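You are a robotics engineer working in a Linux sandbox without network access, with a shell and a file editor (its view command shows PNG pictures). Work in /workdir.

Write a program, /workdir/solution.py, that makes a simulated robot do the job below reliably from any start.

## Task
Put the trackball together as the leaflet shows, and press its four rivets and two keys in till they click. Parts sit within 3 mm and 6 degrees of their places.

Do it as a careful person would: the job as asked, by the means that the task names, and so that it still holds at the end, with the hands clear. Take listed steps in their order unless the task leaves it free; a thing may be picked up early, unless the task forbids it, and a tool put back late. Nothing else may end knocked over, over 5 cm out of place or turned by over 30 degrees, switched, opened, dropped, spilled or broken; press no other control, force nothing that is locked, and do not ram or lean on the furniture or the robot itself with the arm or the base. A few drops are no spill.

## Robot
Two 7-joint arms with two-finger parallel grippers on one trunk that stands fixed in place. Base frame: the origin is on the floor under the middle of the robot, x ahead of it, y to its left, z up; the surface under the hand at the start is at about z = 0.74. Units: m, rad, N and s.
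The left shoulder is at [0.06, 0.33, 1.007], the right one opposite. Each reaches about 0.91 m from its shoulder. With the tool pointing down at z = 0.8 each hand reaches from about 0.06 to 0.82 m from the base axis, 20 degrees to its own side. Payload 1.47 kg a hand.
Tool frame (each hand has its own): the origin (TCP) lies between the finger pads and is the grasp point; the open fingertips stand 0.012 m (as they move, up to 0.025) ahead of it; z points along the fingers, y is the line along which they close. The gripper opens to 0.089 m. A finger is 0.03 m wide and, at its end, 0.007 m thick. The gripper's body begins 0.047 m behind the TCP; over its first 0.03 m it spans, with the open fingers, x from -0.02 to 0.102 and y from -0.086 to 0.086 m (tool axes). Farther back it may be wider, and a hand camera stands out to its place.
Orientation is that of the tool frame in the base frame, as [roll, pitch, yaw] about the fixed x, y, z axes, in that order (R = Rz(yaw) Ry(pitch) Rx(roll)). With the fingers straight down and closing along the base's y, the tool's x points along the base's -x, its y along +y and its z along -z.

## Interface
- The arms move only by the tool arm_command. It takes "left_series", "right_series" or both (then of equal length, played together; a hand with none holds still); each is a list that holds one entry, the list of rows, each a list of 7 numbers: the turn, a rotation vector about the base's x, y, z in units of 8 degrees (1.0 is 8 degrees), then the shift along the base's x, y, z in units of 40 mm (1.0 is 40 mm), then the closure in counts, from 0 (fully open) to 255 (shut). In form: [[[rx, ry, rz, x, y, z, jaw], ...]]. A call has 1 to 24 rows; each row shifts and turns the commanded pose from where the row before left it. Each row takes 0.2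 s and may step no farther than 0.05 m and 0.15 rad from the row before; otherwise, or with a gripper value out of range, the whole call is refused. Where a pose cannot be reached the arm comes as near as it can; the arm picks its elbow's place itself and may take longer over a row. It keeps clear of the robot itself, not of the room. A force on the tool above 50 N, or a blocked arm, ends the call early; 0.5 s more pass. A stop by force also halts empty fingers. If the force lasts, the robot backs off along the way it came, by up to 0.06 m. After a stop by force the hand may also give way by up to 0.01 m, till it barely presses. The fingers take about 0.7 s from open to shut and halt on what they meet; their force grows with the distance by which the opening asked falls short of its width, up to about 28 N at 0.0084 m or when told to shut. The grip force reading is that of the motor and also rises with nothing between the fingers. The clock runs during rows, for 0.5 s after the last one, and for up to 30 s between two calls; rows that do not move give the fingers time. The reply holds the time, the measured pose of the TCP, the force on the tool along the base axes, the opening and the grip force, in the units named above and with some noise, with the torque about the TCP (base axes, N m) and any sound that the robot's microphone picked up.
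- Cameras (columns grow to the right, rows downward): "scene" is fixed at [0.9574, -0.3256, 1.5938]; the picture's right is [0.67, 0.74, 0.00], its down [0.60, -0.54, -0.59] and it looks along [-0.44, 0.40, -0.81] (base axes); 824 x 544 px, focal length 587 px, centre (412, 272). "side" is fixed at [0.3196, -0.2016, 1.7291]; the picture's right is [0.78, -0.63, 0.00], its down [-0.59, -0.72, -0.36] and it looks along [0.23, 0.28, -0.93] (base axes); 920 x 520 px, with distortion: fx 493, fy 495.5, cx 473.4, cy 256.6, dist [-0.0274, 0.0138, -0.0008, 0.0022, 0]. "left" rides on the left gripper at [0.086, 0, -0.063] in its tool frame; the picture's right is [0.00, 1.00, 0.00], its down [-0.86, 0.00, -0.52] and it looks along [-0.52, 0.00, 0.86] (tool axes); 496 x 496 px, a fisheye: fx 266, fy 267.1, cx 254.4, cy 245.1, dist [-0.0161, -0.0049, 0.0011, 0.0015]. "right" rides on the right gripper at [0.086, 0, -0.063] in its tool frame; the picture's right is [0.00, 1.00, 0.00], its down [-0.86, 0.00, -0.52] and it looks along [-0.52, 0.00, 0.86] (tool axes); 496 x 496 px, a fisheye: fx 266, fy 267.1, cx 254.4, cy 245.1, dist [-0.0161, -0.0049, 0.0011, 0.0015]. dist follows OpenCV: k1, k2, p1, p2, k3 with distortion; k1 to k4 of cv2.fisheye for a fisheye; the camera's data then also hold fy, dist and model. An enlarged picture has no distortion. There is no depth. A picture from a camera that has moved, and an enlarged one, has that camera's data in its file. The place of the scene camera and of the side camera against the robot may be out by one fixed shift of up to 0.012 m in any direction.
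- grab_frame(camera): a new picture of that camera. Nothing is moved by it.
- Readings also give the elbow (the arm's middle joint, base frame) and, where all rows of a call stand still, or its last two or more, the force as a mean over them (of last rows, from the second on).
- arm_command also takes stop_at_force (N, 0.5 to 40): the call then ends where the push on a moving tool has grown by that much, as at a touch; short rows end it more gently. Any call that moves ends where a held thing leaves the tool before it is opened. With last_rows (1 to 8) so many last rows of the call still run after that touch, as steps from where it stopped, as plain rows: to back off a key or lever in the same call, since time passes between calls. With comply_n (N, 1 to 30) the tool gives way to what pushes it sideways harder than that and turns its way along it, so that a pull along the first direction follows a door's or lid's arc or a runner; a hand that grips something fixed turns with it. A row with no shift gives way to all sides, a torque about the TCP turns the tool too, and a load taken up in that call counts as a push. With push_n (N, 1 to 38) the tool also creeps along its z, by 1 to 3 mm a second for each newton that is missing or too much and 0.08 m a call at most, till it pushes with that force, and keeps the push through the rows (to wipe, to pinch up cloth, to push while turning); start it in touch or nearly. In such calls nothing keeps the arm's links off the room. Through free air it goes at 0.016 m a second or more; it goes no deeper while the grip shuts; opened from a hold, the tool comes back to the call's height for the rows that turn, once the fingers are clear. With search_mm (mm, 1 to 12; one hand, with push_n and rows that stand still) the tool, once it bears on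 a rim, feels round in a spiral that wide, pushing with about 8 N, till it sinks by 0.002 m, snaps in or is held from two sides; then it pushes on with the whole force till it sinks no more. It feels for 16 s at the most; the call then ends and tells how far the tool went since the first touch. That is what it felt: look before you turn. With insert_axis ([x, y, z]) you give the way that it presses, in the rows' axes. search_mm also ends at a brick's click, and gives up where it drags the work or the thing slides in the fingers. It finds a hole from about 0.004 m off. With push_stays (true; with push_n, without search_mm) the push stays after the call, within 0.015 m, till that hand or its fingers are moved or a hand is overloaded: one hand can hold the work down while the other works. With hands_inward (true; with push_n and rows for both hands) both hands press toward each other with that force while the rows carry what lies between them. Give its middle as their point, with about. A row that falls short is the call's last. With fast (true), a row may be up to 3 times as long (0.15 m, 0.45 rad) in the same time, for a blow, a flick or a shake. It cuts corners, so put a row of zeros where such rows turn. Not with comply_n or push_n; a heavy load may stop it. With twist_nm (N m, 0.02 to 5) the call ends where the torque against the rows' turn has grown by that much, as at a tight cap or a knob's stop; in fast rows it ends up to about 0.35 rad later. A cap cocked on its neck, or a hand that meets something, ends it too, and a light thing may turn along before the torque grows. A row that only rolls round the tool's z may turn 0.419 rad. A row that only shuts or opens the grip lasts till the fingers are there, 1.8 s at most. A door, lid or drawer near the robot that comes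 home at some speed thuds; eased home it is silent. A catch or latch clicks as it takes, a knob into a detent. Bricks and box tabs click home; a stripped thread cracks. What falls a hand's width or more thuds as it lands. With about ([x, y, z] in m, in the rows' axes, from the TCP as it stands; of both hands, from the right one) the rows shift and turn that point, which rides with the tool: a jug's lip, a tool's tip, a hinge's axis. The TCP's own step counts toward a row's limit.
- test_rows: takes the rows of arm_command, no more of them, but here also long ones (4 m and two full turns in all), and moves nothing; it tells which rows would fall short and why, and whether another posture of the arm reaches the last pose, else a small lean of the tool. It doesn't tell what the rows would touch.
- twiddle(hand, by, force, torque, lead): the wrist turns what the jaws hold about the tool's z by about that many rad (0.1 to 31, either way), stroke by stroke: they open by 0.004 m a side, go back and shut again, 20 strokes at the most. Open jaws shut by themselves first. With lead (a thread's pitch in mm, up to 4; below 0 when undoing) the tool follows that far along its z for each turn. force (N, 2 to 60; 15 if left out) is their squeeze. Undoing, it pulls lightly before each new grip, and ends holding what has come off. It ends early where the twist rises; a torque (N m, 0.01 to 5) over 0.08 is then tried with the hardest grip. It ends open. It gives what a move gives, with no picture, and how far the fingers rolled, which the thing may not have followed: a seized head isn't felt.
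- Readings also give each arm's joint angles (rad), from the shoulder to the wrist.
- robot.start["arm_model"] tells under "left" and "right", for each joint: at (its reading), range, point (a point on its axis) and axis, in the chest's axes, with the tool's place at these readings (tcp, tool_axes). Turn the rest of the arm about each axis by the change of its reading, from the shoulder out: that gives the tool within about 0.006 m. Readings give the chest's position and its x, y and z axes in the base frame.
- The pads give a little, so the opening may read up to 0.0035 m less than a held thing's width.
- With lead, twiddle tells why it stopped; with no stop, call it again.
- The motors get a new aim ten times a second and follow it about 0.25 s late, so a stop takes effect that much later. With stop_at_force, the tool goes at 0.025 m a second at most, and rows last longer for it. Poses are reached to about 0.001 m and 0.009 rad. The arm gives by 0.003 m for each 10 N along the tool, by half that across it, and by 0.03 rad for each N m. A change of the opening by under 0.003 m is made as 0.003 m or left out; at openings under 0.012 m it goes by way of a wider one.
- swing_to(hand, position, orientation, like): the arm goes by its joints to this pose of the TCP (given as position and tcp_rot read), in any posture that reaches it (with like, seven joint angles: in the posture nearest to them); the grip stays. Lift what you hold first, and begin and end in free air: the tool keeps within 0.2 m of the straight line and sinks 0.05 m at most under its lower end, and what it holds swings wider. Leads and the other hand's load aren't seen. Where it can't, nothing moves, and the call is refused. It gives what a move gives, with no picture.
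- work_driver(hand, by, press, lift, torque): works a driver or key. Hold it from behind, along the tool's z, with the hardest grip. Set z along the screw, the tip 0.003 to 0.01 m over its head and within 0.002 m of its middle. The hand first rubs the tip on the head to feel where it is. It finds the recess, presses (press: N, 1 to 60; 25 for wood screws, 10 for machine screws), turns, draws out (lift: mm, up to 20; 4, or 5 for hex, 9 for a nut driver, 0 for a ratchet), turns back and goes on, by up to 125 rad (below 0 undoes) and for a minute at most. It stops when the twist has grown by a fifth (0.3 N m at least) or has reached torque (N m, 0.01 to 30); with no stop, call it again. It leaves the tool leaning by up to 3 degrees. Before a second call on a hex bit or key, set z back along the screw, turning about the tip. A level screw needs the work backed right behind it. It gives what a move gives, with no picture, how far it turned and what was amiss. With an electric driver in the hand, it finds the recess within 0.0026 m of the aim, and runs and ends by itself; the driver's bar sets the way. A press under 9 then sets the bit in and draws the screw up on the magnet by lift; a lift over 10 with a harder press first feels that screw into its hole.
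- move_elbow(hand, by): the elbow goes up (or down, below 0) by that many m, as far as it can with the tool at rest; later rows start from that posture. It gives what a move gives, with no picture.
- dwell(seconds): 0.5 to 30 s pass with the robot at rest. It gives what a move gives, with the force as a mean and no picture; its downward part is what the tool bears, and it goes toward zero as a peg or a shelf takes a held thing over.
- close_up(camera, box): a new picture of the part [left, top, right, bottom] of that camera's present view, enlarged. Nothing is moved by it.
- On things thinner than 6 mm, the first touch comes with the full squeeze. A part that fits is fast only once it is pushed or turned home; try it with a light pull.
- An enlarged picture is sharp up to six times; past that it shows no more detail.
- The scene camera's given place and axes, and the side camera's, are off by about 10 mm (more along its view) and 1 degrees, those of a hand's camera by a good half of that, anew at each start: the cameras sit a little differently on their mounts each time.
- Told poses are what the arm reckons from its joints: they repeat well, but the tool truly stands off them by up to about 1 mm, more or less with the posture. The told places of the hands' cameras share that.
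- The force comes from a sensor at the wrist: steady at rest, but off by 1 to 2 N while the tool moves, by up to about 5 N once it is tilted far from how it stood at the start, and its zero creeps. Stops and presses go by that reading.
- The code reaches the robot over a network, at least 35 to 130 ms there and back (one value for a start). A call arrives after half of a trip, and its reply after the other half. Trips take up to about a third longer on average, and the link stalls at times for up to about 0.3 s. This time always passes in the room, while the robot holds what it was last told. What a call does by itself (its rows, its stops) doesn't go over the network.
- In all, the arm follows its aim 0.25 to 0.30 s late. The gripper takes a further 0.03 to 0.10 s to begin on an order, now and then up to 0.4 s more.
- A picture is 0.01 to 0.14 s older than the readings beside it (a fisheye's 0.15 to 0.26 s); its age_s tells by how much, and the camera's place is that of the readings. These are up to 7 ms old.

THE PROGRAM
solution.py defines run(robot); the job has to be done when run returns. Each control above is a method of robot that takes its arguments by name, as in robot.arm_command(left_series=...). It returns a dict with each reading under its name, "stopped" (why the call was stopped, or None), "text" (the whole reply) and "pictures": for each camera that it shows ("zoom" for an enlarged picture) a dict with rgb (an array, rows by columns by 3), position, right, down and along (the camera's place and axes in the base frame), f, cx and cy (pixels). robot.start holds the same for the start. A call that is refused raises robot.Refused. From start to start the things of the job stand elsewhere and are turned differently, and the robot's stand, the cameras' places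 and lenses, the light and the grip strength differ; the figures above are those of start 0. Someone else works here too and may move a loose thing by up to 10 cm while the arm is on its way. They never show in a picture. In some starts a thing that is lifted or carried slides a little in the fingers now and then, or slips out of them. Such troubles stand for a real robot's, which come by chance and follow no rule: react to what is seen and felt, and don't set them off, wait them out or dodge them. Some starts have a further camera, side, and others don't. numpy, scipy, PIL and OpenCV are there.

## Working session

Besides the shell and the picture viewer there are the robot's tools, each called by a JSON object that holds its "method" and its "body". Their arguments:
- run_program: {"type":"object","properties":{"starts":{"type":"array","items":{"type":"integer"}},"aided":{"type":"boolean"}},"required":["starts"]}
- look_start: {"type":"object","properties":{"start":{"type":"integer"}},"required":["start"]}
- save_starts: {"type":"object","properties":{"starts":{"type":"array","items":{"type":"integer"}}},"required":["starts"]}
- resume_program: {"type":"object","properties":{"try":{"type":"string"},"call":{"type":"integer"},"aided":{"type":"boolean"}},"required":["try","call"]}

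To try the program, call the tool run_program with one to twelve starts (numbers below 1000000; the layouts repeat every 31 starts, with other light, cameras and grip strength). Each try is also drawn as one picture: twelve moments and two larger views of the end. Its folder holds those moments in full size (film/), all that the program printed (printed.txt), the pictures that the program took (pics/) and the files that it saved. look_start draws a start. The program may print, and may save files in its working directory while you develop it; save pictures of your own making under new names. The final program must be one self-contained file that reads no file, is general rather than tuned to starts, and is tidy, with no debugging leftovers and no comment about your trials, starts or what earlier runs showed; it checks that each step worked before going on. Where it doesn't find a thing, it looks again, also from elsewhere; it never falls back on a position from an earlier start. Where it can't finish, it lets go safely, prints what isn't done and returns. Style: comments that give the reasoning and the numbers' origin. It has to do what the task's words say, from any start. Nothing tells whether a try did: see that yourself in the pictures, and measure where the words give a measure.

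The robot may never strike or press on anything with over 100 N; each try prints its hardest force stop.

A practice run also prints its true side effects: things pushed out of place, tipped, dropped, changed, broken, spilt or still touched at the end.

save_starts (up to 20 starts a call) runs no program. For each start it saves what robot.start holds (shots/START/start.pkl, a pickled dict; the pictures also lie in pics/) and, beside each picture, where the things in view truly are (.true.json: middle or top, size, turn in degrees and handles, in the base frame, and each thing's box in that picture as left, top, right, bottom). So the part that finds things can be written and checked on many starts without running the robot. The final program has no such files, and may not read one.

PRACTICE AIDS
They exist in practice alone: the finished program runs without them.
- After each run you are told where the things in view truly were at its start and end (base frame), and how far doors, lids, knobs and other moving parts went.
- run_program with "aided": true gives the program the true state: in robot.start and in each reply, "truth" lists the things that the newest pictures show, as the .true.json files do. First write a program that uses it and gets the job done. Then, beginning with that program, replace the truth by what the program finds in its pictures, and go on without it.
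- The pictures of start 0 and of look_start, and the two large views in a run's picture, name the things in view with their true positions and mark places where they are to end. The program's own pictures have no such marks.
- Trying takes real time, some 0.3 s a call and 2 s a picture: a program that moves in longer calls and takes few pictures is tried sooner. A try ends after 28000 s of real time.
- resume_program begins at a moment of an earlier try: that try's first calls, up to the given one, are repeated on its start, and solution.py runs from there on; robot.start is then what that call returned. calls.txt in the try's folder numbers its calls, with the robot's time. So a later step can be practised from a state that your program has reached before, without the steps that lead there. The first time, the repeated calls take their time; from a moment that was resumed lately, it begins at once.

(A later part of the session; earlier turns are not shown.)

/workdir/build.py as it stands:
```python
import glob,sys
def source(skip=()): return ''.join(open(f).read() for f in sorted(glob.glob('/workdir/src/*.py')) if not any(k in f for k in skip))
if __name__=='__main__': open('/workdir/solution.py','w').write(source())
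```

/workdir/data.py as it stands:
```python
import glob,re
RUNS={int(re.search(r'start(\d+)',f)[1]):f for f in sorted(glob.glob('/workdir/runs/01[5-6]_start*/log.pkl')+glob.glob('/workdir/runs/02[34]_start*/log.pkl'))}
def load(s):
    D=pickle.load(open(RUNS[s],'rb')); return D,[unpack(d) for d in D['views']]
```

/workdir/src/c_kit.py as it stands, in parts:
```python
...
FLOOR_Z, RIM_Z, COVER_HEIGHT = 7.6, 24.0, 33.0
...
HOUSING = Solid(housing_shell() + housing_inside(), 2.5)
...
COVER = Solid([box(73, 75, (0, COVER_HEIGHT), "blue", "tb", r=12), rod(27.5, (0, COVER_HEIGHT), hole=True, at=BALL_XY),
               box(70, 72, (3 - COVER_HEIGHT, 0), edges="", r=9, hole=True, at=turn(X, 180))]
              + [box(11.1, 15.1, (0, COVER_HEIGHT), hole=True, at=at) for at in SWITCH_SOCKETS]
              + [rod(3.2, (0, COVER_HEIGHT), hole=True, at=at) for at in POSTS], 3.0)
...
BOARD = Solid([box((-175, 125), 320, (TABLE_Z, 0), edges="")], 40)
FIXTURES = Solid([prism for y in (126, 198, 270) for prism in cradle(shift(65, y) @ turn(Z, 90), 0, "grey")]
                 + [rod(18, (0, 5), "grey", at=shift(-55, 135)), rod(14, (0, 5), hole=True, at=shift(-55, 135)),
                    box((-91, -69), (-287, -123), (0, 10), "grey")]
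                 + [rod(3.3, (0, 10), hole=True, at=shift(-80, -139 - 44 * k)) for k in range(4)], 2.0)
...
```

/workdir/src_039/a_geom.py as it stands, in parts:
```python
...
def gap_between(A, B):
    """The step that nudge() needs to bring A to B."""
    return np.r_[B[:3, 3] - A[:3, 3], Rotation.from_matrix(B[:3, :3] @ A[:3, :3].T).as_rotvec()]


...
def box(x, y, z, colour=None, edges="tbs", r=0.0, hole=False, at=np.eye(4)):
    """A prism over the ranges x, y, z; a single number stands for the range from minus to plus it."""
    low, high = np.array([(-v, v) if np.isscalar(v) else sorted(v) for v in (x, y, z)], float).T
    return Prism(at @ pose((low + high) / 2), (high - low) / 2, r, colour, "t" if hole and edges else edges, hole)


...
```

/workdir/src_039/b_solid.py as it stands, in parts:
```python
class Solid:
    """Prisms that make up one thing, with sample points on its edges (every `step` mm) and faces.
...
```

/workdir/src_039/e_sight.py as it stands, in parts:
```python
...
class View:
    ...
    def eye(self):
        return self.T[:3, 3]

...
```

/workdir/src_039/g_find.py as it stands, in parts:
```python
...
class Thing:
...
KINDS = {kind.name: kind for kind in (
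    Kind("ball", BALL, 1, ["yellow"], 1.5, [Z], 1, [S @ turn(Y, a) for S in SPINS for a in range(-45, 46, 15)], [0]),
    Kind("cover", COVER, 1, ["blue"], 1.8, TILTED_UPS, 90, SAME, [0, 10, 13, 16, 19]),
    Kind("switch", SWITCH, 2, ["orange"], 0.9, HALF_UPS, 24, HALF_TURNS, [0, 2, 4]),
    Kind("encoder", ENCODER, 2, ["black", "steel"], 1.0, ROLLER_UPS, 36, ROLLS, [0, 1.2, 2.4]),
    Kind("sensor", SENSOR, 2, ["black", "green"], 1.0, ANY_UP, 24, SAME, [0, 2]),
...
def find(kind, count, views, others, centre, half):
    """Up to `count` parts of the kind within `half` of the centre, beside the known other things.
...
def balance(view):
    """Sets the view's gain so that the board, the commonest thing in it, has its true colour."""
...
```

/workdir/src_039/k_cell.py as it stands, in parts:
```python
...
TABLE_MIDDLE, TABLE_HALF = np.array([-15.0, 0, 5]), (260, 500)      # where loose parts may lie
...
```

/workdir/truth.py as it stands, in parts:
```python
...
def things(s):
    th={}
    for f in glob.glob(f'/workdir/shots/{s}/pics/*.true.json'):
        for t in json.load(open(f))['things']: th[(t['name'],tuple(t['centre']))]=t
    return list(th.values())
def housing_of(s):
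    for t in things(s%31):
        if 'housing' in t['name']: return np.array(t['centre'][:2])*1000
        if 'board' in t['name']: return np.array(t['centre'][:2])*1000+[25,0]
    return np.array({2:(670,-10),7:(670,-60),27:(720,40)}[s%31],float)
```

```bash
cd /workdir && cat t8.py && cat t66.py && cat src/g_find.py
```

```text
import build,sys,truth; exec(build.source()); exec(open('dev.py').read()); exec(open('data.py').read())
N={'encoder':'encoder','idler':'idler','sensor':'sensor','switch':'switch','key':'key','rivet':'rivet','yellow ball':'ball','cover':'cover'}
for s in map(int,sys.argv[1:]):
    D,V=load(s); H=np.r_[truth.housing_of(s),750]; t0=time.process_time()
    for v in V: balance(v)
    W=[Thing(BOARD,np.eye(4)),Thing(HOUSING,np.eye(4)),Thing(FIXTURES,np.eye(4)),]+find_tray(V)+find_leaflet(V)
    tr=[(N[k],np.array(t['centre'])*1000-H) for t in truth.things(s) for k in N if k in t['name']]; line=''
    for kind in KINDS.values():
        t1=time.process_time(); F=find(kind,kind.count,V,W,TABLE_MIDDLE,TABLE_HALF); line+=f' {kind.name}({time.process_time()-t1:.0f}s)'
        for th in F:
            q=th.quality; W.append(th); e=min([norm(th.middle-c) for k,c in tr if k==kind.name]+[99]); line+=f' {q:.2f}'+(f'!!{e:.0f}@{th.middle.round()}' if e>2.5 else '')
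        if len(F)<kind.count: line+=' MISSING'
    print(s,line,flush=True)
    pickle.dump([(t.kind.name,t.T) for t in W if t.kind],open(f'v/foundnew{s}.pkl','wb'))
from lib import *
R=list(records('039_start98')); ks=[i for i,r in enumerate(R) if r['tag']=='stock' and i>51]
for k in ks[:3]:
    r=R[k]; c=job_at(r['pre']); views=[junpack(v) for v in r['views']]; t0=time.process_time()
    q,T=max((housing_in(v,18*Z,70,range(-20,21,4)) for v in views[:4]),key=lambda r:r[0]); T=fit(HOUSING,T,views,(3,2,1.5,1,0.7))
    print(k,len(views),q,gap_between(np.eye(4),T)*[1,1,1,57,57,57],time.process_time()-t0)
    for t in c.things[:3]: t.T=level(T)
    for p in c.placed.values(): p.T=level(T)@p.T
    c.take_stock(views,r['centre'],r['half'])
    for p in c.parts('cover'): print('cover',p.middle,p.quality,angle(p.T[:3,2],Z),p.T[:3,2])
    if c.parts('cover'): pickle.dump(state_of(c),open('v/lean_cover.pkl','wb'))
    sheet([overlay(v,[(p.solid,p.T) for p in c.parts('cover')+c.things[:1]],400)[:400] for v in views[:4]] if len(views)==4 else [np.zeros((9,9,3),'u1')],f'v/m{k}.png',4)


# ----------------------------------------------------------------------------------------------
# Finding the loose parts, however they lie.
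# ----------------------------------------------------------------------------------------------

class Kind:
    """A sort of part. `cues` are the colours that give it away and `grain` the mm to a pixel at which it is
    searched for; `ups` the directions of its own frame that may point up when it lies about; `twins` the
    turns that leave it the same; `drops` the heights over its seat from which it may be let go."""

    def __init__(self, name, solid, count, cues, grain, ups, yaws, twins, drops):
        self.name, self.solid, self.count, self.grain = name, solid, count, grain
        self.cues, self.twins, self.drops = [COLOURS.index(colour) for colour in cues], np.array(twins), drops
        self.size = np.ptp(solid.hull, axis=0).max() / 2
        self.poses = np.array([turn(Z, yaw) @ self.lying(up) for up in ups for yaw in np.arange(yaws) * 360 / yaws])

    def lying(self, up):
        """The pose in which it rests on the plane z = 0, over the origin, with `up` pointing up."""
        T = pose(R=Rotation.align_vectors([Z], [unit(np.array(up, float))])[0].as_matrix())
        hull = apply(T, self.solid.hull)
        return shift(*-hull.mean(0)[:2], -hull[:, 2].min()) @ T

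    def squared(self, T):
        """The same pose with a round part's free spin set so that its y is level."""
        if self.solid is BALL:
            return pose(T[:3, 3])
        if len(self.twins) > 2:
            axis = Z if self.solid is RIVET else X
            return min((T @ turn(axis, a) for a in range(180)), key=lambda spun: abs(spun[2, 1]))
        return T


class Thing:
    def __init__(self, solid, T, kind=None, quality=1.0):
        self.solid, self.T, self.kind, self.quality = solid, T, kind, quality
        self.seat = None                          # where it has been put, once that is done
        self.inspected = False                    # whether it has been looked at from all round

    @property
    def middle(self):
        return apply(self.T, (self.solid.hull.min(0) + self.solid.hull.max(0)) / 2)


def solids(things):
    return [(thing.solid, thing.T) for thing in things]


def screens_of(things):
    """The solids that may hide a part. The board is sunk a little, or it would hide the lower edges of what lies on it."""
    return [(solid, shift(z=-2) @ T if solid is BOARD else T) for solid, T in solids(things)]


# Flat on any face, or leaning by 22 or 45 degrees on the board's edge or on something else.
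ANY_UP = [up for up in itertools.product((-1, -0.4, 0, 0.4, 1), repeat=3) if max(np.abs(up)) == 1]
HALF_UPS = [up for up in ANY_UP if up[:2] >= (0, 0)]               # for parts alike after half a turn
ROUND_UPS = [(np.sin(a), 0, np.cos(a)) for a in np.radians(np.arange(0, 181, 15))]
TILTED_UPS = [Z] + [turn(Z, a)[:3, :3] @ (0.18, 0, 1) for a in range(0, 360, 60)]
ROLLER_UPS = [(np.sin(a), 0, np.cos(a)) for a in np.radians([-90, -40, -27, -16, -7, 0, 7, 16, 27, 40, 90])]
SAME, HALF_TURNS = [np.eye(4)], [np.eye(4), turn(Z, 180)]
ROLLS, SPINS = ([turn(axis, a) for a in range(0, 360, 15)] for axis in (X, Z))
# In the order in which they are looked for: what is found no longer misleads the search for the rest.
# A part is let go no higher than where its seat's walls already guide it.
KINDS = {kind.name: kind for kind in (
    Kind("ball", BALL, 1, ["yellow"], 1.5, [Z], 1, [S @ turn(Y, a) for S in SPINS for a in range(-45, 46, 15)], [0]),
    Kind("cover", COVER, 1, ["blue"], 1.8, TILTED_UPS, 90, SAME, [0, 10, 13, 16, 19]),
    Kind("switch", SWITCH, 2, ["orange"], 0.9, HALF_UPS, 24, HALF_TURNS, [0, 2, 4]),
    Kind("encoder", ENCODER, 2, ["black", "steel"], 1.0, ROLLER_UPS, 36, ROLLS, [0, 1.2, 2.4]),
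    Kind("sensor", SENSOR, 2, ["black", "green"], 1.0, ANY_UP, 24, SAME, [0, 2]),
    Kind("rivet", RIVET, 4, ["black"], 0.8, ROUND_UPS, 24, SPINS, [3, 5, 7]),
    Kind("idler", IDLER, 1, ["steel"], 1.0, ROLLER_UPS[5:], 36, [H @ R for H in HALF_TURNS for R in ROLLS], [0, 1.2, 2.4]),
    Kind("key", KEY, 2, ["white"], 1.0, HALF_UPS, 30, HALF_TURNS, [3, 6]))}


# True parts match by 0.5 to 0.9 (a white key on the white table least), other things by less than 0.4.
PLAUSIBLE, SURE, GOOD = 0.42, 0.52, 0.68


def likely_places(kind, views, hidden, centre, half):
    """Places within `half` of the centre where all views show the kind's colours amid edges of every
    direction (which the long edges of board and mat lack), the likeliest first."""
    step, total, count = 1.5, 0, 0
    cells, blur = (np.array(half) / step).astype(int), 0.5 * kind.size / step
    for view in views:
        plan, clear = view.plan_view(centre, cells, step, hidden)
        strength, heading = gradients(plan)
        maps = colour_maps(plan)
        edges, along, across, *cues = (cv2.GaussianBlur(np.float32(layer * clear), (0, 0), blur) for layer in (
            strength, strength * np.cos(heading), strength * np.sin(heading), *(maps[k] for k in kind.cues)))
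        share = cv2.GaussianBlur(np.float32(clear), (0, 0), blur) ** 2
        cue = np.maximum(edges - np.hypot(along, across), 0) * np.prod(cues, 0) ** (1 / len(cues))
        total, count = total + share * np.log(cue + 1e-4), count + share
    score = np.exp((total + 0.3 * np.log(1e-4)) / (count + 0.3))
    peaks = np.argwhere((score == cv2.dilate(score, np.ones((int(2 * blur) * 2 + 1,) * 2))) & (score > 1e-3))
    peaks = peaks[np.argsort(-score[tuple(peaks.T)])]
    return centre + step * np.pad(peaks - cells, ((0, 0), (0, 1)))


def ground_levels(place, radius, things):
    """The heights of the surfaces on which something at this place may rest."""
    spots = place * (1, 1, 0) + radius * spread(60) * (1, 1, 0)
    heights = np.arange(TABLE_Z, 60)
    columns = spots[:, None] + heights[:, None] * Z
    filled = np.min([thing.solid.distance(apply(inv(thing.T), columns)) for thing in things], 0) <= 0
    levels, counts = np.unique(np.where(filled, heights, TABLE_Z).max(1), return_counts=True)
    base = 0.0 if BOARD.distance(place * (1, 1, 0)) <= 0 else TABLE_Z
    return sorted({base, *levels[counts >= 9]})


def overlap(solid, T, things):
    """How deep (mm) the solid at T would stick in the things or the table."""
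    points = apply(T, solid.face[:, :3])
    depths = [-thing.solid.distance(apply(inv(thing.T), points)).min() for thing in things]
    return max(depths + [TABLE_Z - points[:, 2].min()])


def match(solid, T, views, screens):
    """How well the solid at T explains the views (0 to 1): its edges are there and it has its colours."""
    edges, counts = np.array([support(solid, T, view, 0.8, screens) for view in views]).T
    colours = [tint(solid, T, view, screens) for view in views]
    return np.average(edges * np.sqrt(colours), weights=counts + 1e-9)


def unlike(solid, T, poses):
    """How far (mm) the solid at each of the poses sticks out of the solid at T."""
    return solid.distance(apply(inv(T) @ poses, solid.hull)).max(-1)


def examine(kind, place, views, others):
    """The best match for a part of the kind near the place, and its pose."""
    levels = ground_levels(place, min(kind.size, 20), others)
    if kind.solid is COVER and norm(place[:2]) < 140:
        levels = [0, 12, RIM_Z, 34, 44, 54]          # it may rest on the housing's wall or posts, or half on them
    place = place * (1, 1, 0) + (np.mean(levels) + 0.5 * min(kind.size, 30)) * Z
    probes, screens = square(place, 0.5 * kind.size), screens_of(others)
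    views = sorted(views, key=lambda view: (-view.shows(probes, screens).sum(), norm(view.eye - place)))
    views = [view for view in views[:4] if view.shows(probes).any()]
    if not views:
        return 0.0, pose(place)

    def tried(T):
        T = fit(kind.solid, T, views, kind.grain * np.array([2.5, 2, 1.5, 1.2]), screens)
        # What is mostly hidden in every view could be anything.
        shown = max(view.shows(apply(T, kind.solid.face[::7, :3]), screens).mean() for view in views)
        return match(kind.solid, T, views, screens) * (overlap(kind.solid, T, others) < 3) * min(shown / 0.7, 1), T

    poses = np.vstack([shift(z=height) @ kind.poses for height in levels])
    poses = search(kind.solid, poses, views, place, 6 + 0.5 * kind.size, kind.grain)[0][:200]
    results = [tried(poses[0])]
    while len(results) < 4 and PLAUSIBLE / 2 < max(quality for quality, _ in results) < GOOD:
        poses = poses[np.minimum(unlike(kind.solid, results[-1][1], poses), unlike(kind.solid, poses[0], poses)) > 3]
        if not len(poses):
            break
        results.append(tried(poses[0]))
    quality, T = max(results, key=lambda result: result[0])
    if quality > PLAUSIBLE / 2:
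        # With its main body in the same place but turned end for end, a part can look much the same.
        body = pose(kind.solid.bodies[0][0].T[:3, 3])
        flips = [T @ body @ turn(axis, 180) @ inv(body) for axis in (X, Z)]
        results += [tried(flip) for flip in flips if unlike(kind.solid, T, flip) > 2]
    return max(results, key=lambda result: result[0])


def find(kind, count, views, others, centre, half):
    """Up to `count` parts of the kind within `half` of the centre, beside the known other things.
    It looks on the open ground first, then on the fixtures, in the housing and on the cover."""
    found, tried = [], []
    areas = [([BOARD], centre, half), ([BOARD, FIXTURES], centre, half)]
    areas += [([thing.solid], apply(thing.T, height * Z), (90, 90)) for thing in others
              for solid, height in ((HOUSING, FLOOR_Z + 12), (COVER, COVER_HEIGHT + 7)) if thing.solid is solid]
    for bare, middle, reach in areas:
        hidden = solids(thing for thing in others
                        if thing.solid not in bare and apply(thing.T, thing.solid.hull)[:, 2].max() > middle[2] - 6)
        places = list(likely_places(kind, views, hidden, middle, reach))
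        if kind.solid is COVER and HOUSING in bare:
            places.insert(0, middle)
        for place in [p for p in places if all(norm(p - other) > 4 for other in tried)][:count + 9]:
            sure = [thing for thing in found if thing.quality > SURE]
            if len(sure) >= count:
                return sure
            if all(norm((thing.middle - place)[:2]) > kind.size for thing in sure):
                tried.append(place)
                quality, T = examine(kind, place, views, others + sure)
                if PLAUSIBLE < quality < GOOD:
                    # The place was but a guess; a second search, centred on what was found, may do better.
                    again = examine(kind, Thing(kind.solid, T).middle, views, others + sure)
                    quality, T = max((quality, T), again, key=lambda result: result[0])
                rivals, found = found + [Thing(kind.solid, kind.squared(T), kind, quality)], []
                for thing in sorted(rivals, key=lambda thing: -thing.quality):
                    if thing.quality > PLAUSIBLE and overlap(kind.solid, thing.T, found) < 3:
                        found.append(thing)
    return found[:count]


def square(centre, half):
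    return np.array(centre, float) + half * np.array([(a, b, 0) for a in (-1, 1) for b in (-1, 1)])


def balance(view):
    """Sets the view's gain so that the board, the commonest thing in it, has its true colour."""
    spots = np.array([(x, y, 0) for x in range(-170, 121, 10) for y in range(-315, 316, 10)], float)
    spots = spots[view.shows(spots, [(HOUSING, np.eye(4))])]
    colours = view.sample(view.project(spots)[None], 1.5)[0] / view.gain
    view.gain = np.float32(BOARD_RGB / np.median(colours, 0))
    return view.gain


def find_tray(views):
    """The tray, if it stands off the board's left end, where the hands have to keep off it."""
    centre, turns = np.array([100.0, 430, 30]), np.array([shift(z=TABLE_Z) @ turn(Z, a) for a in range(-44, 45, 2)])
    views = [view for view in views if view.shows(square(centre, 60)).sum() >= 2]
    if not views:
        return []
    T = search(TRAY, turns, views, centre, 90, 2.5, tinted=False)[0][0]
    T = fit(TRAY, T, views, (6, 4, 3), (), (T, firmness((5, 5, 0.1), (0.1, 0.1, 2))))
    return [Thing(TRAY, T)] if max(support(TRAY, T, view, 1.5)[0] for view in views) > 0.5 else []


def find_leaflet(views):
    """The leaflet stands behind the board. Its foot throws a thin dark line as long as it is wide."""
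    step, cells, total, count = 1.5, np.array([70, 260]), 0, 1e-3
    centre = np.array([BOARD.hull[:, 0].max() + 8 + step * cells[0], 0, TABLE_Z])
    for view in views:
        plan, clear = view.plan_view(centre, cells, step)
        dip = cv2.morphologyEx(np.log(plan.mean(2) + 15), cv2.MORPH_BLACKHAT, np.ones((7, 1)))
        total, count = total + clear * np.minimum(dip, 0.4), count + clear
    best = (0.0, None)
    for yaw in np.arange(-25, 25.1, 0.25):
        line = np.zeros((141, 301), np.float32)
        foot = apply(turn(Z, yaw), np.linspace(-210, 210, 281)[:, None] * Y)[:, :2] / step + (70, 150)
        line[tuple(np.round(foot).astype(int).T)] = 1 / len(foot)
        darkness = cv2.filter2D(np.float32(total / count), -1, line, borderType=cv2.BORDER_CONSTANT)
        place = step * (np.array(np.unravel_index(darkness.argmax(), darkness.shape)) - cells)
        best = max(best, (darkness.max(), pose(centre) @ shift(*place) @ turn(Z, yaw)), key=lambda result: result[0])
    return [Thing(LEAFLET, best[1])] if best[0] > 0.12 else []
```

```bash
cd /workdir && cat > t70.py <<'EOF'
import build,sys,truth; exec(build.source()); exec(open('dev.py').read()); exec(open('data.py').read())
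OLD=Solid([box(73, 75, (0, COVER_HEIGHT), "blue", "tbs", r=12)]+COVER.prisms[1:],3.0)
for s in map(int,sys.argv[1:]):
    D,V=load(s); H=np.r_[truth.housing_of(s),750]
    for v in V: balance(v)
    W=[Thing(BOARD,np.eye(4)),Thing(HOUSING,np.eye(4)),Thing(FIXTURES,np.eye(4)),]
    W+=find(KINDS['ball'],1,V,W,TABLE_MIDDLE,TABLE_HALF)
    c=[np.array(t['centre'])*1000-H for t in truth.things(s) if 'cover' in t['name']][0]
    F=find(KINDS['cover'],1,V,W,TABLE_MIDDLE,TABLE_HALF)
    old=[T for k,T in pickle.load(open(f'v/found{s}.pkl','rb')) if k=='cover'][0]
    print(s,[(round(t.quality,2),(t.middle-c).round(1),gap_between(old,t.T)[5].round(3)) for t in F],flush=True)
EOF
python3 -c "
exec(open('data.py').read()); print(sorted(RUNS))"; (timeout 550 python3 t70.py 0 1 2 3 4 5 6 7 8 9 10 11 12 13 14 > /tmp/a.txt 2>&1 &) ; timeout 550 python3 t70.py 15 16 17 18 19 20 21 22 23 24 25 26 27 28 29 30; sleep 5; cat /tmp/a.txt
```

```text
[0, 1, 2, 3, 4, 5, 6, 7, 8, 9, 10, 11, 12, 13, 14, 15, 16, 17, 18, 19, 20, 21, 22, 23, 24, 25, 26, 27, 28, 29, 30]
15 [(np.float64(0.86), array([-0.1, -0.2,  0.7]), np.float64(0.0))]
16 [(np.float64(0.88), array([-0.4, -0.1,  0.7]), np.float64(0.0))]
17 [(np.float64(0.9), array([-0.1, -0.2,  0.9]), np.float64(-0.0))]
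18 [(np.float64(0.88), array([-0. , -0.2,  1. ]), np.float64(-0.0))]
19 [(np.float64(0.87), array([-0. , -0.1,  0.5]), np.float64(-0.0))]
20 [(np.float64(0.86), array([-0. , -0.3,  0.9]), np.float64(-0.0))]
21 [(np.float64(0.87), array([-0.1, -0. ,  0.6]), np.float64(-0.0))]
22 [(np.float64(0.84), array([-0.1, -0.2,  0.6]), np.float64(-0.0))]
23 [(np.float64(0.89), array([ 0. , -0.2,  0.9]), np.float64(0.0))]
24 [(np.float64(0.91), array([-0.1, -0.1,  0.8]), np.float64(0.0))]
25 [(np.float64(0.89), array([ 0. , -0.1,  0.9]), np.float64(0.0))]
26 [(np.float64(0.91), array([-0. , -0.1,  0.8]), np.float64(-0.0))]
27 [(np.float64(0.89), array([-0. ,  0. ,  0.6]), np.float64(0.0))]
28 [(np.float64(0.88), array([-0. , -0.3,  0.9]), np.float64(-0.0))]
29 [(np.float64(0.91), array([ 0. , -0.2,  1.1]), np.float64(0.0))]
30 [(np.float64(0.91), array([0. , 0. , 0.7]), np.float64(0.0))]
0 [(np.float64(0.86), array([-0. , -0.1,  0.8]), np.float64(-0.0))]
1 [(np.float64(0.84), array([ 0.1, -0.2,  0.9]), np.float64(0.0))]
2 [(np.float64(0.85), array([-0.1, -0.3,  0.9]), np.float64(-0.0))]
3 [(np.float64(0.89), array([ 0. , -0.4,  0.8]), np.float64(0.0))]
4 [(np.float64(0.89), array([-0. , -0.1,  0.8]), np.float64(0.0))]
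5 [(np.float64(0.88), array([-0. , -0. ,  0.5]), np.float64(-0.0))]
6 [(np.float64(0.89), array([-0. , -0.2,  0.9]), np.float64(0.0))]
7 [(np.float64(0.9), array([ 0. , -0.1,  0.7]), np.float64(0.0))]
8 [(np.float64(0.88), array([ 0. , -0.2,  0.9]), np.float64(0.0))]
9 [(np.float64(0.89), array([-0.1, -0.2,  0.7]), np.float64(-0.0))]
10 [(np.float64(0.87), array([ 0.1, -0.3,  1.1]), np.float64(0.0))]
11 [(np.float64(0.83), array([-0.1, -0.4,  0.7]), np.float64(-0.0))]
12 [(np.float64(0.88), array([-0.1, -0.1,  0.6]), np.float64(0.0))]
13 [(np.float64(0.9), array([-0. , -0.2,  0.7]), np.float64(0.0))]
14 [(np.float64(0.84), array([-0.1, -0.2,  0.9]), np.float64(-0.0))]
```

```bash
cd /workdir && cat src/n_job.py src/p_run.py
```

```text
# ----------------------------------------------------------------------------------------------
# The job: the leaflet's steps in their order, each checked, and tried again if it did not work.
# ----------------------------------------------------------------------------------------------

TRIES = 12                                        # moves toward one step, before the job is given up
LIMITS = (11, 20, np.inf)                         # what a hold may cost; 11 is about half a millimetre of room
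PRESSES_N = (22, 30, 38)                          # push fits take 6 to 30 N; the gentlest press comes first
# All rivets go in before the first is pressed, so that the cover can still shift to line up its holes.
TASKS = [(verb, step) for name in dict(STEPS) for verb in ("put in", "press")[:1 + (name in PUSH_FITS)]
         for step in range(len(STEPS)) if STEPS[step][0] == name]


def off_seat(part, seat):
    """How far the part is from its seat: sideways and upward (mm), and in degrees."""
    step = part.T[:3, 3] - seat[:3, 3]
    if len(part.kind.twins) <= 2:
        return norm(step[:2]), step[2], min(np.degrees(norm(gap_between(part.T @ twin, seat)[3:])) for twin in part.kind.twins)
    axis = 2 if part.solid is RIVET else 0
    return norm(step[:2]), step[2], angle((part.T @ part.kind.twins)[:, :3, axis], seat[:3, axis]).min()


def sits(part, seat):
    """Whether the part is in its seat by well under the 3 mm and 6 degrees that are allowed. The tilt of
    a small part is not seen that well, but its height gives it away. The cover gets down only round
    the posts. A rivet or key that is yet to be pressed stands proud, and may lean in its hole."""
    aside, up, turned = off_seat(part, seat)
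    if part.kind.name in PUSH_FITS:
        return aside < 2.5 and -2 < up < 5 and turned < 10
    return (abs(up) < 1.8 and aside < (8 if part.solid is COVER else 2.2)
            and turned < {BALL: 180, SWITCH: 8}.get(part.solid, 4.5))


def on_housing(thing):
    return np.abs(thing.middle[:2]).max() < 75


class Job(Assembly):
    def __init__(self, robot):
        super().__init__(robot)
        self.placed, self.pressed = {}, set()     # the parts that sit, by their steps; the steps pressed home
        self.heard = {}                           # by steps, the sounds since the part was put in
        self.last_pick = None
        self.failed = {name: [] for name in KINDS}          # the holds that parts were taken with in vain
        self.focus = np.zeros(3)                  # where the work is, and so where to look if it goes wrong

    def left_to_do(self):
        return [(verb, step) for verb, step in TASKS if step not in (self.pressed if verb == "press" else self.placed)]

    def seat(self, step):
        """Rivets and keys go into the cover as it lies, within its play on the posts."""
        name, seat = STEPS[step]
        return level((self.bearer() if name in PUSH_FITS else self.things[0]).T) @ seat

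    def grips_for(self, name):
        """The kind's grips, those like one that has failed made dearer."""
        grips = copy.copy(grips_of(name))
        for failed in self.failed[name]:
            grips.cost = grips.cost + 1.5 * np.exp(-norm((grips.T - failed.grip)[:, :3] * (1, 1, 1, 0.1), axis=(1, 2)))
        return grips

    def source(self, part, grips, slant=SLANTS[0]):
        return lying_site(self.hands, Room(self.others(part), part.middle), grips, part, slant, self.failed[part.kind.name])

    def slanted(self, part, grips):
        """The part's site at the slant that allows the best hold."""
        return min((self.source(part, grips, slant) for slant in SLANTS[1:]),
                   key=lambda site: min((hold.cost for hold in choose(grips, site) or ()), default=np.inf))

    def pick(self, part, hold):
        self.last_pick, self.focus = (part, hold), part.middle
        self.take(part, hold)

    def shift_part(self, part, holds):
        self.pick(part, holds[0])
        self.lay_down(holds[1])

    def place(self, step, tried):
        """One move toward the step: it puts a part in, or lays it down better, or clears another away."""
        name, seat = STEPS[step][0], self.seat(step)
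        loose = [part for part in self.parts(name) if part.seat is None]
        for part in loose:
            if part.quality > SURE and sits(part, seat):
                part.seat, self.placed[step] = seat, part
                return
        if self.clear_away(sorted((thing for thing in self.loose() if on_housing(thing) and thing not in loose),
                                  key=lambda thing: -thing.middle[2])):
            return
        if not loose:
            raise Trouble(f"no {name} is to be seen")
        grips, options = self.grips_for(name), []
        for part in loose:
            if not options or norm(part.middle[:2]) < 130 or norm(options[-1][0].middle[:2]) < 130:
                goal = seat_site(self.hands, Room(self.others(part), seat[:3, 3]), grips, part.kind, seat)
            options.append((part, self.source(part, grips), goal))
        # A poor hold is used only if laying the part down anew does not help.
        for limit in LIMITS if tried < TRIES / 2 else LIMITS[-1:]:
            grips.limit = limit
            if self.put_directly(step, grips, options) or self.turn_over(grips, options):
                return
            if limit > LIMITS[0] and self.turn_over(grips, ((part, self.slanted(part, grips), goal) for part, _, goal in options)):
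                return
        self.make_room(loose[0])

    def put_directly(self, step, grips, options):
        """Puts in the handiest of the parts, if there is a grip that serves both where it lies and in the seat."""
        plans = [(part, holds) for part, *sites in options for holds in [choose(grips, *sites)] if holds]
        if not plans:
            return False
        # A part that lies in the housing or on the cover is in the way of the others.
        part, (here, there) = min(plans, key=lambda plan: plan[1][0].cost + plan[1][1].cost - 20 * on_housing(plan[0]))
        self.pick(part, here)
        there.hand.sounds.clear()
        self.put_in(there, self.seat(step))
        part.seat, self.placed[step] = self.seat(step), part
        self.heard[step] = list(there.hand.sounds)
        self.audit(there.hand)
        return True

    def turn_over(self, grips, options):
        """Lays the first of the parts that allows it down so that it can then be taken for its seat."""
        for part, source, goal in options:
            holds = choose(grips, source) and choose(grips, goal) and plan_rest(self.hands, grips, part, self.others(part), source, goal)
            if holds:
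                self.shift_part(part, holds)
                return True
        return False

    def make_room(self, stuck):
        """Clears a neighbour away from a part that cannot be gripped; if there is none, the part was misjudged."""
        apart = {thing: norm(thing.middle - stuck.middle) - thing.kind.size for thing in self.loose() if thing is not stuck}
        if not self.clear_away(sorted((thing for thing in apart if apart[thing] < 90), key=apart.get)):
            self.focus = stuck.middle
            self.things.remove(stuck)
            raise Trouble(f"the {stuck.kind.name} cannot be gripped where it seems to lie")

    def clear_away(self, parts):
        """Lays the first of the parts that can be gripped down elsewhere, and tells whether there was one."""
        for part in parts:
            grips = self.grips_for(part.kind.name)
            holds = plan_rest(self.hands, grips, part, self.others(part), self.source(part, grips), None)
            if holds:
                self.shift_part(part, holds)
                return True
        return False

    def follow(self, views):
        """Finds the bearer anew and returns how it has moved: the board may slide, and the cover has play."""
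        base, (housing, *board) = self.bearer(), self.things[:3]
        before = level(base.T)
        base.T = fit(base.solid, base.T, views, (5, 4, 3) + FINE[:4], screens_of(self.others(base)))
        housing.T = level(housing.T)
        # The views of one hand alone are out by up to 1.6 mm, which is no reason to doubt the board's place.
        if norm(apply(housing.T, HOUSING.hull) - apply(board[0].T, HOUSING.hull), axis=1).max() > 3:
            for thing in board:
                thing.T = housing.T
        return level(base.T) @ inv(before)

    def confirm(self, step, views):
        """Whether the views show the step's part in its seat, rather than lying some other way there."""
        part, seat = self.placed[step], self.seat(step)
        screens = screens_of(self.others(part))
        part.T = fit(part.solid, part.T, views, (3,) + FINE[:5], screens, (part.T, firmness(2, 4)))
        part.quality = match(part.solid, part.T, views, screens)
        if part.quality < GOOD:
            quality, T = examine(part.kind, seat[:3, 3], views, self.others(part))
            if quality > part.quality + 0.05:
                part.quality, part.T = quality, part.kind.squared(T)
        return part.quality > SURE and sits(part, seat)

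    def audit(self, hand):
        """Looks at the housing from three sides, and checks that all that has been put in, as far as it
        shows, sits in its place. What does not counts as loose again, and so does the ball over it."""
        self.focus = np.zeros(3)
        views = self.views_round(hand, 30 * Z, 95, (135, 35, -75))
        moved, base = self.follow(views), self.bearer()
        for view in views:
            view.T = inv(self.register(view)) @ view.T
        borne = [step for step, part in self.placed.items() if (part.kind.name in PUSH_FITS) == (base.solid is COVER)]
        for step in borne:
            self.placed[step].T = moved @ self.placed[step].T
        # The cover is judged till the first rivet shows that it is on rightly.
        wrong = [step for step in borne or [max(self.placed)] if not self.confirm(step, views)]
        if wrong:
            names = ", ".join(STEPS[step][0] for step in wrong)
            for step in [step for step in self.placed if step in wrong or step > min(wrong) and STEPS[step][0] == "ball"]:
                self.placed.pop(step).seat = None
                self.pressed.discard(step)
            raise Trouble(f"not in its place: {names}")

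    def press_home(self, step, tried):
        part = self.placed[step]
        if tried:
            self.audit(self.hands[tried % 2])
        self.heard[step] = self.heard.get(step, []) + self.press(part, PRESSES_N[min(tried, len(PRESSES_N) - 1)])
        if not any(word in sound for sound in self.heard[step] for word in ("snap", "click")):
            raise Trouble(f"the {part.kind.name} did not click")
        self.pressed.add(step)

    def free_hands(self):
        """Puts what a hand still holds back where it was taken from, or failing that on the board as it
        is held. Fingers that hold something are never opened high up."""
        for hand in [hand for hand in self.hands if hand.load]:
            self.things, hold = self.others(hand.load), self.last_pick[1]
            if hand.gap > EMPTY and norm(hand.tool[:3, 3] - hold.tool[:3, 3]) > 10:
                with contextlib.suppress(Trouble):
                    self.lay_down(hold)
                if hand.load and hand.gap > EMPTY:
                    over = raised(pose(free_spots(hand.load, self.things)[0][0], hand.tool[:3, :3]))
                    hand.move(raised(hand.tool), over)
                    self.feel_to(hand, raised(hand.tool, TABLE_Z), TOUCH_N)
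                    if hand.held[2, 3] > 90:
                        raise Trouble(f"the {hand.load.kind.name} cannot be put down")
            self.focus = apply(hand.tool, 20 * Z)
            if hand.load:
                self.let_go(hand, 20 * Z)

    def recover(self):
        if self.last_pick:
            self.failed[self.last_pick[0].kind.name].append(self.last_pick[1])
        self.free_hands()
        self.look_round(self.focus)

    def assemble(self):
        """A part that cannot be put in ends the job; one that sits but gives no click does not hold up the rest."""
        tries, amiss = dict.fromkeys(TASKS, 0), False
        while True:
            tasks = [task for task in self.left_to_do() if task[0] != "press" or tries[task] <= len(PRESSES_N)]
            if not tasks or tries[tasks[0]] == TRIES:
                return
            verb, step = task = tasks[0]
            tries[task] += 1
            try:
                if amiss:
                    self.recover()
                amiss, self.last_pick = False, None
                if verb == "press":
                    self.press_home(step, tries[task] - 1)
                else:
                    self.place(step, tries[task] - 1)
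                if len(tasks) == 1:
                    self.audit(self.hands[0])
            except Trouble as trouble:
                print(f"Step {step + 1}, {verb} the {STEPS[step][0]}: {trouble}.")
                amiss = True


def run(robot):
    job = Job(robot)
    while job.searches < 3:
        try:
            job.survey()
        except Trouble as trouble:
            print(f"Looking over the table: {trouble}.")
            job.searches += 1
        else:
            job.assemble()
            break
    with contextlib.suppress(Trouble):
        job.free_hands()
    for hand in job.hands:
        with contextlib.suppress(Trouble):
            job.park(hand)
    left = [f"{verb} the {STEPS[step][0]} (step {step + 1})" for verb, step in job.left_to_do()]
    print(f"Not done: {'; '.join(left)}." if left else "The trackball is together, and its rivets and keys have clicked.")
```

```bash
cd /workdir && cat src/a_geom.py src/d_arm.py src/f_hand.py
```

```text
import contextlib
import copy
import functools
import itertools

import cv2
import numpy as np
from scipy.ndimage import map_coordinates
from scipy.optimize import least_squares
from scipy.spatial.transform import Rotation

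# ----------------------------------------------------------------------------------------------
# Poses and solids. Lengths are millimetres and angles degrees, except at the robot's interface.
# ----------------------------------------------------------------------------------------------

X, Y, Z = np.eye(3)
inv, norm = np.linalg.inv, np.linalg.norm


def pose(p=(0, 0, 0), R=np.eye(3)):
    T = np.eye(4)
    T[:3, :3], T[:3, 3] = R, p
    return T


def shift(x=0.0, y=0.0, z=0.0):
    return pose((x, y, z))


def turn(axis, degrees):
    return pose(R=cv2.Rodrigues(np.radians(degrees) * np.asarray(axis, float))[0])


def level(T):
    """The pose's place and turn on the plane z = 0."""
    return shift(*T[:2, 3]) @ turn(Z, np.degrees(np.arctan2(T[1, 0], T[0, 0])))


def apply(T, points):
    """Points (..., 3) carried by one pose, or by a stack of poses (the stack's axis comes first)."""
    return points @ np.swapaxes(T[..., :3, :3], -1, -2) + (T[:3, 3] if T.ndim == 2 else T[..., None, :3, 3])


def nudge(T, step):
    """T shifted by step[:3] and turned about its own origin by step[3:] (rad), in the outer axes."""
    return pose(T[:3, 3] + step[:3], cv2.Rodrigues(np.array(step[3:], float))[0] @ T[:3, :3])


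def gap_between(A, B):
    """The step that nudge() needs to bring A to B."""
    return np.r_[B[:3, 3] - A[:3, 3], Rotation.from_matrix(B[:3, :3] @ A[:3, :3].T).as_rotvec()]


def unit(v):
    return v / np.maximum(norm(v, axis=-1, keepdims=True), 1e-9)


def angle(a, b):
    return np.degrees(np.arccos(np.clip((unit(a) * unit(b)).sum(-1), -1, 1)))


def spread(count):
    """Directions spread evenly over the sphere."""
    z = 1 - (2 * np.arange(count) + 1) / count
    around = np.arange(count) * np.pi * (3 - np.sqrt(5))
    return np.c_[np.sqrt(1 - z * z) * np.cos(around), np.sqrt(1 - z * z) * np.sin(around), z]


class Prism:
    """A box whose upright edges are rounded by r; with r at half its width it is a cylinder.
    `edges` names the edges worth looking for: t(op), b(ottom), s(ides). A hole is cut out of the
    prism before it; it is open at its top, and only that rim is looked for."""

    def __init__(self, T, half, r, colour, edges, hole=False):
        self.T, self.half, self.r = T, np.array(half, float), r
        self.colour, self.edges, self.hole = colour, edges, hole
        self.round = r >= max(half[:2]) - 1e-6

    def moved(self, T):
        return Prism(T @ self.T, self.half, self.r, self.colour, self.edges, self.hole)

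    def rim(self, step):
        """Points round the cross-section, and the outward normals there."""
        points, normals = [], []
        core = self.half[:2] - self.r
        for k in range(4):
            n, t = turn(Z, 90 * k)[:2, :2].T
            length = abs(t @ core)
            count = max(int(round(2 * length / step)), 2) if length > 0.5 else 0
            for s in (np.arange(count) + 0.5) / max(count, 1) * 2 - 1:
                points.append(n * (abs(n @ core) + self.r) + t * length * s)
                normals.append(n)
            count = max(int(round(1.57 * self.r / step)), 3) if self.r > 0 else 0
            for a in (np.arange(count) + 0.5) / max(count, 1) * np.pi / 2:
                normals.append(n * np.cos(a) + t * np.sin(a))
                points.append((n + t) * core + self.r * normals[-1])
        return np.pad(points, ((0, 0), (0, 1))), np.pad(normals, ((0, 0), (0, 1)))

    def corners(self):
        """Points whose convex hull is the cross-section."""
        around = np.arange(0.5, 4 if self.r == 0 else 24) * np.pi / (2 if self.r == 0 else 12)
        out = np.c_[np.cos(around), np.sin(around), 0 * around]
        return np.sign(out) * (self.half - self.r) + self.r * out

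    def distance(self, points):
        local = (points - self.T[:3, 3]) @ self.T[:3, :3]
        q = np.abs(local) - self.half
        a, b = q[..., 0] + self.r, q[..., 1] + self.r
        flat = np.hypot(np.maximum(a, 0), np.maximum(b, 0)) + np.minimum(np.maximum(a, b), 0) - self.r
        up = -local[..., 2] - self.half[2] if self.hole else q[..., 2]
        return np.hypot(np.maximum(flat, 0), np.maximum(up, 0)) + np.minimum(np.maximum(flat, up), 0)


def box(x, y, z, colour=None, edges="tbs", r=0.0, hole=False, at=np.eye(4)):
    """A prism over the ranges x, y, z; a single number stands for the range from minus to plus it."""
    low, high = np.array([(-v, v) if np.isscalar(v) else sorted(v) for v in (x, y, z)], float).T
    return Prism(at @ pose((low + high) / 2), (high - low) / 2, r, colour, "t" if hole and edges else edges, hole)


def rod(r, z, colour=None, edges="tbs", hole=False, at=np.eye(4)):
    return box(r, r, z, colour, edges, r, hole, at)


# ----------------------------------------------------------------------------------------------
# An arm's kinematics, from the model that the robot tells.
# ----------------------------------------------------------------------------------------------

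class Arm:
    MIDDLE = np.array([0, 0.3, 0, 1.6, 0, 1.2, 0])        # elbow up, tool down in front of the shoulder

    def __init__(self, start, side):
        model = start["arm_model"][side]
        chest = pose(1000 * np.array(start["chest position"]), np.array(start["chest axes"]).T)
        self.at, self.limits = np.array(model["at"]), np.array(model["range"])
        self.points = apply(chest, 1000 * np.array(model["point"]))
        self.axes = unit(np.array(model["axis"]) @ chest[:3, :3].T)
        self.tool = chest @ pose(1000 * np.array(model["tcp"]), np.array(model["tool_axes"]).T)
        self.crosses = [np.cross(np.eye(3), a) for a in self.axes]
        self.shoulder = self.points[1]
        self.span = norm(self.points[3] - self.shoulder) + norm(self.points[4] - self.points[3])
        wrist = apply(inv(self.tool), self.points[4])
        self.wrist_back, self.wrist_aside = -wrist[2], norm(wrist[:2])

    def forward(self, q):
        """For rows of joint angles: the tool's poses, and the joints' places and axes."""
        R, t, points, axes = np.tile(np.eye(3), (len(q), 1, 1)), np.zeros((len(q), 3)), [], []
        for j, K in enumerate(self.crosses):
            points.append(R @ self.points[j] + t)
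            axes.append(R @ self.axes[j])
            a = (q[:, j] - self.at[j])[:, None, None]
            R = R @ (np.eye(3) + np.sin(a) * K + (1 - np.cos(a)) * (K @ K))
            t = points[-1] - R @ self.points[j]
        T = np.tile(np.eye(4), (len(q), 1, 1))
        T[:, :3, :3], T[:, :3, 3] = R, t
        return T @ self.tool, np.stack(points, 1), np.stack(axes, 1)

    def solve(self, T, q, rounds=50, loose=()):
        """Damped least squares from each row of q; in the `loose` rows the tool's turn is left free. In all
        but the last 20 rounds the spare freedom keeps the arm's two roll joints small, so the elbow stays up.
        Returns the angles and whether they reach T."""
        for k in range(rounds):
            now, points, axes = self.forward(q)
            error = np.c_[(T[..., :3, 3] - now[:, :3, 3]) / 300,
                          Rotation.from_matrix(T[..., :3, :3] @ now[:, :3, :3].transpose(0, 2, 1)).as_rotvec()]
            J = np.concatenate([np.cross(axes, now[:, None, :3, 3] - points) / 300, axes], 2)
            error[loose, 3:], J[loose, :, 3:] = 0, 0
            pull = -q * [0, 0, 0.2, 0, 0.1, 0, 0] * (k < rounds - 20)
            wish = error - np.einsum("nji,nj->ni", J, pull)
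            step = pull + (J @ np.linalg.solve(J.transpose(0, 2, 1) @ J + 1e-3 * np.eye(6), wish[..., None]))[..., 0]
            q = q + step * np.minimum(1, 0.3 / np.maximum(np.abs(step).max(1, keepdims=True), 1e-9))
            q = np.clip(q, self.limits[:, 0] + 0.06, self.limits[:, 1] - 0.06)
        return q, norm(error, axis=1) < 2e-3

    def off_stops(self, q):
        """The least angle (rad) between any of the joints and its stop."""
        return np.minimum(q - self.limits[:, 0], self.limits[:, 1] - q).min()

    def postures(self, T, now):
        """The sound postures that reach T, the nearest to the present one first."""
        seeds = np.tile(self.MIDDLE, (6, 1))
        seeds[:, 6] = np.linspace(-2.6, 2.6, 6)
        q, reached = self.solve(T, np.vstack([now, seeds]))
        q = q[reached & (np.abs(q[:, 2]) < 1.6) & (np.abs(q[:, 4]) < 2.2)]
        return q[np.argsort(np.abs(q - now).max(1) + 3 * np.abs(q[:, 2]) + np.abs(q[:, 4]))]

    def spare_reach(self, T):
        """How much farther (mm) the arm could stretch at these tool poses. The wrist's middle lies
        beside the tool's axis, and the last joint can turn it toward the shoulder."""
        back = T[..., :3, 3] - self.wrist_back * T[..., :3, 2] - self.shoulder
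        along = (back * T[..., :3, 2]).sum(-1)
        aside = np.sqrt(np.maximum((back * back).sum(-1) - along ** 2, 0))
        return self.span - np.hypot(along, aside - self.wrist_aside)


# ----------------------------------------------------------------------------------------------
# A hand: its readings, moves and camera, all in the kit's frame.
# ----------------------------------------------------------------------------------------------

class Trouble(Exception):
    """A step that did not work."""


class Refusal(Trouble):
    """A call that the robot did not take; nothing has moved."""


# The opening (mm) that the fingers take at a closure, as measured with nothing between them.
CLOSURES = [255, 245, 235, 225, 215, 200, 175, 150, 100, 50, 0]
OPENINGS = [0.0, 3.9, 7.6, 10.9, 14.0, 19.0, 28.0, 36.7, 54.0, 72.0, 88.8]
CAMERA = np.array([86.0, 0.0, -63.0])


def camera_pose(picture):
    axes = np.c_[picture["right"], picture["down"], picture["along"]]
    return pose(1000 * np.array(picture["position"]), Rotation.from_matrix(axes).as_matrix())


def viewpoint(eye, aim, heading, off=15):
    """The tool's pose that puts its camera at `eye`, on the side `heading` (degrees about z), and
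    sees `aim` at `off` degrees from the tool's z. The fingers begin to hide things at about 43."""
    sight = unit(np.array(aim, float) - eye)
    y = unit(np.cross(sight, turn(Z, heading)[:3, 0]))
    R = np.c_[np.cross(y, sight), y, sight] @ turn(Y, off)[:3, :3]
    return pose(eye - R @ CAMERA, R)


class Hand:
    def __init__(self, robot, side, readings):
        self.robot, self.side, self.readings = robot, side, readings
        self.sign = 1 if side == "left" else -1
        self.arm = Arm(robot.start, side)
        self.base = np.eye(4)                     # the robot's base in the kit's frame, as this arm reckons it
        self.mount = np.eye(4)                    # the true camera in the frame of the told one
        self.gain = np.ones(3, np.float32)
        self.closure = 0
        self.load, self.grip, self.width = None, None, 0    # the part held, the tool in its frame, its width
        self.neighbour = None                     # balls round the other arm when that is parked
        self.sounds = []                          # what was heard during this hand's calls
        self.lens = robot.start["pictures"][side]
        self.told_camera = inv(self.tool) @ camera_pose(self.lens)

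    @property
    def tool(self):
        R = Rotation.from_euler("xyz", self.readings[self.side + "_tcp_rot"]).as_matrix()
        return self.base @ pose(1000 * np.array(self.readings[self.side + "_position"]), R)

    @property
    def held(self):
        """The pose of the part in the fingers."""
        return self.tool @ inv(self.grip)

    @property
    def joints(self):
        return np.array(self.readings[self.side + "_joint angles"])

    @property
    def gap(self):
        return 1000 * self.readings[self.side + "_finger_gap"]

    def call(self, control, **arguments):
        try:
            reply = getattr(self.robot, control)(**arguments)
        except self.robot.Refused as refusal:
            raise Refusal(f"the {self.side} hand's {control} was refused: {refusal}")
        self.readings.update({name: value for name, value in reply.items() if name != "pictures"})
        self.sounds += [reply["heard"]] if reply.get("heard") else []
        return reply

    def postures(self, T):
        return self.arm.postures(inv(self.base) @ T, self.joints)

    def spare_reach(self, T):
        return self.arm.spare_reach(inv(self.base) @ T)

    def swing(self, posture, T=None, splits=4):
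        """By the joints to the posture, and there to the pose T. A way that is refused, as a long one
        with a load often is, is gone in halves, and a short one by rows."""
        goal = self.arm.forward(posture[None])[0][0] if T is None else inv(self.base) @ T
        try:
            reply = self.call("swing_to", hand=self.side, position=(goal[:3, 3] / 1000).tolist(), like=posture.tolist(),
                              orientation=Rotation.from_matrix(goal[:3, :3]).as_euler("xyz").tolist())
        except Refusal:
            if splits:
                self.swing((self.joints + posture) / 2, None, splits - 1)
                return self.swing(posture, T, splits - 1)
            reply = self.move(self.base @ goal)
        if reply["stopped"] or norm((self.tool - self.base @ goal)[:3, 3]) > 20:
            raise Trouble(f"the {self.side} arm did not get there ({reply['stopped'] or 'it fell short'})")

    def rows(self, path, speed):
        """Rows that lead from where the tool is through the poses of the path at `speed` mm/s."""
        rows, R = [], self.base[:3, :3].T
        for A, B in zip([self.tool] + path, path):
            step = gap_between(A, B)
            count = int(max(norm(step[:3]) / (0.2 * speed), norm(step[3:]) / 0.12)) + 1
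            rows += [(np.r_[np.degrees(R @ step[3:]) / 8, R @ step[:3] / 40] / count).tolist() + [self.closure]] * count
        return rows

    def play(self, rows, **options):
        for k in range(0, len(rows), 24):
            reply = self.call("arm_command", **{self.side + "_series": [rows[k:k + 24]]}, **options)
            if reply["stopped"]:
                break
        return reply

    def move(self, *path, speed=120, **options):
        return self.play(self.rows(list(path), speed), **options)

    def set_opening(self, opening):
        self.closure = int(round(np.interp(opening, OPENINGS, CLOSURES)))
        return self.play([[0] * 6 + [self.closure]])

    def settle(self, seconds=0.5):
        """A picture is up to 0.26 s older than the pose told with it, so the arm must have come to rest."""
        self.call("dwell", seconds=seconds)

    def enlarge(self, low, high):
        """A close-up of the part low..high of the image plane at distance 1. It spans its box's
        corners with the fisheye's bend taken out, so the box is inscribed in these corners."""
        corners = np.array([low, (low[0], high[1]), (high[0], low[1]), high])
        aside = norm(corners, axis=1, keepdims=True) + 1e-9
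        bearing = np.arctan(aside)
        bent = bearing * (1 + np.polyval(np.r_[self.lens["dist"][::-1], 0], bearing ** 2))
        u = corners / aside * bent * self.lens["f"] + [self.lens["cx"], self.lens["cy"]]
        frame = np.r_[np.floor([u[:2, 0].max(), u[::2, 1].max()]), np.ceil([u[2:, 0].min(), u[1::2, 1].min()])]
        frame = np.clip(frame, 0, len(self.lens["rgb"])).astype(int).tolist()
        return self.call("close_up", camera=self.side, box=frame)["pictures"]["zoom"]

    def look(self, points, tile=2.0):
        """A view that takes in the points, pieced together from close-ups `tile` wide at most. One
        0.3 wide is enlarged six times, the most that is sharp."""
        local = apply(inv(self.tool @ self.told_camera @ self.mount), points)
        flat = np.clip(local[:, :2] / np.maximum(local[:, 2:], 1), -0.95, 0.95)
        counts = np.ceil(np.ptp(flat, axis=0) / tile + 1e-6).astype(int)
        width = max((np.ptp(flat, axis=0) / counts).max(), 0.3)
        low = np.clip((flat.min(0) + flat.max(0) - counts * width) / 2, -1, 1 - counts * width)
        size = len(self.lens["rgb"])
        f, rgb = size / width, np.zeros((*(counts[::-1] * size), 3), np.float32)
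        for cell in np.ndindex(*counts):
            piece = self.enlarge(low + width * (np.array(cell) - 0.02), low + width * (np.array(cell) + 1.02))
            scale = piece["f"] / f
            origin = np.array([piece["cx"], piece["cy"]]) - 0.5 + piece["f"] * low + scale / 2
            layer = cv2.warpAffine(np.dstack([piece["rgb"], np.ones((size, size))]).astype(np.float32),
                                   np.c_[scale * np.eye(2), origin], rgb.shape[1::-1], None,
                                   cv2.INTER_CUBIC | cv2.WARP_INVERSE_MAP)
            # Each close-up is exposed anew; where it overlaps the ones before, it is matched to them.
            inside = np.abs(layer[..., 3] - 1) < 0.01
            shared = inside & rgb.any(2)
            exposure = rgb[shared].mean() / layer[shared, :3].mean() if shared.any() else 1.0
            own = np.zeros_like(inside)
            own[cell[1] * size:, cell[0] * size:][:size, :size] = True
            fill = inside & (own | ~shared)
            rgb[fill] = exposure * layer[fill, :3]
        rgb = np.clip(rgb + 0.5, 0, 255).astype(np.uint8)
        told = camera_pose(piece)
        view = View({"rgb": rgb, "f": f, "cx": -f * low[0], "cy": -f * low[1]}, self.base @ told @ self.mount,
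                    self.gain, [(gripper(round(self.gap * 2) / 2), self.tool)])
        view.told = told
        return view
```

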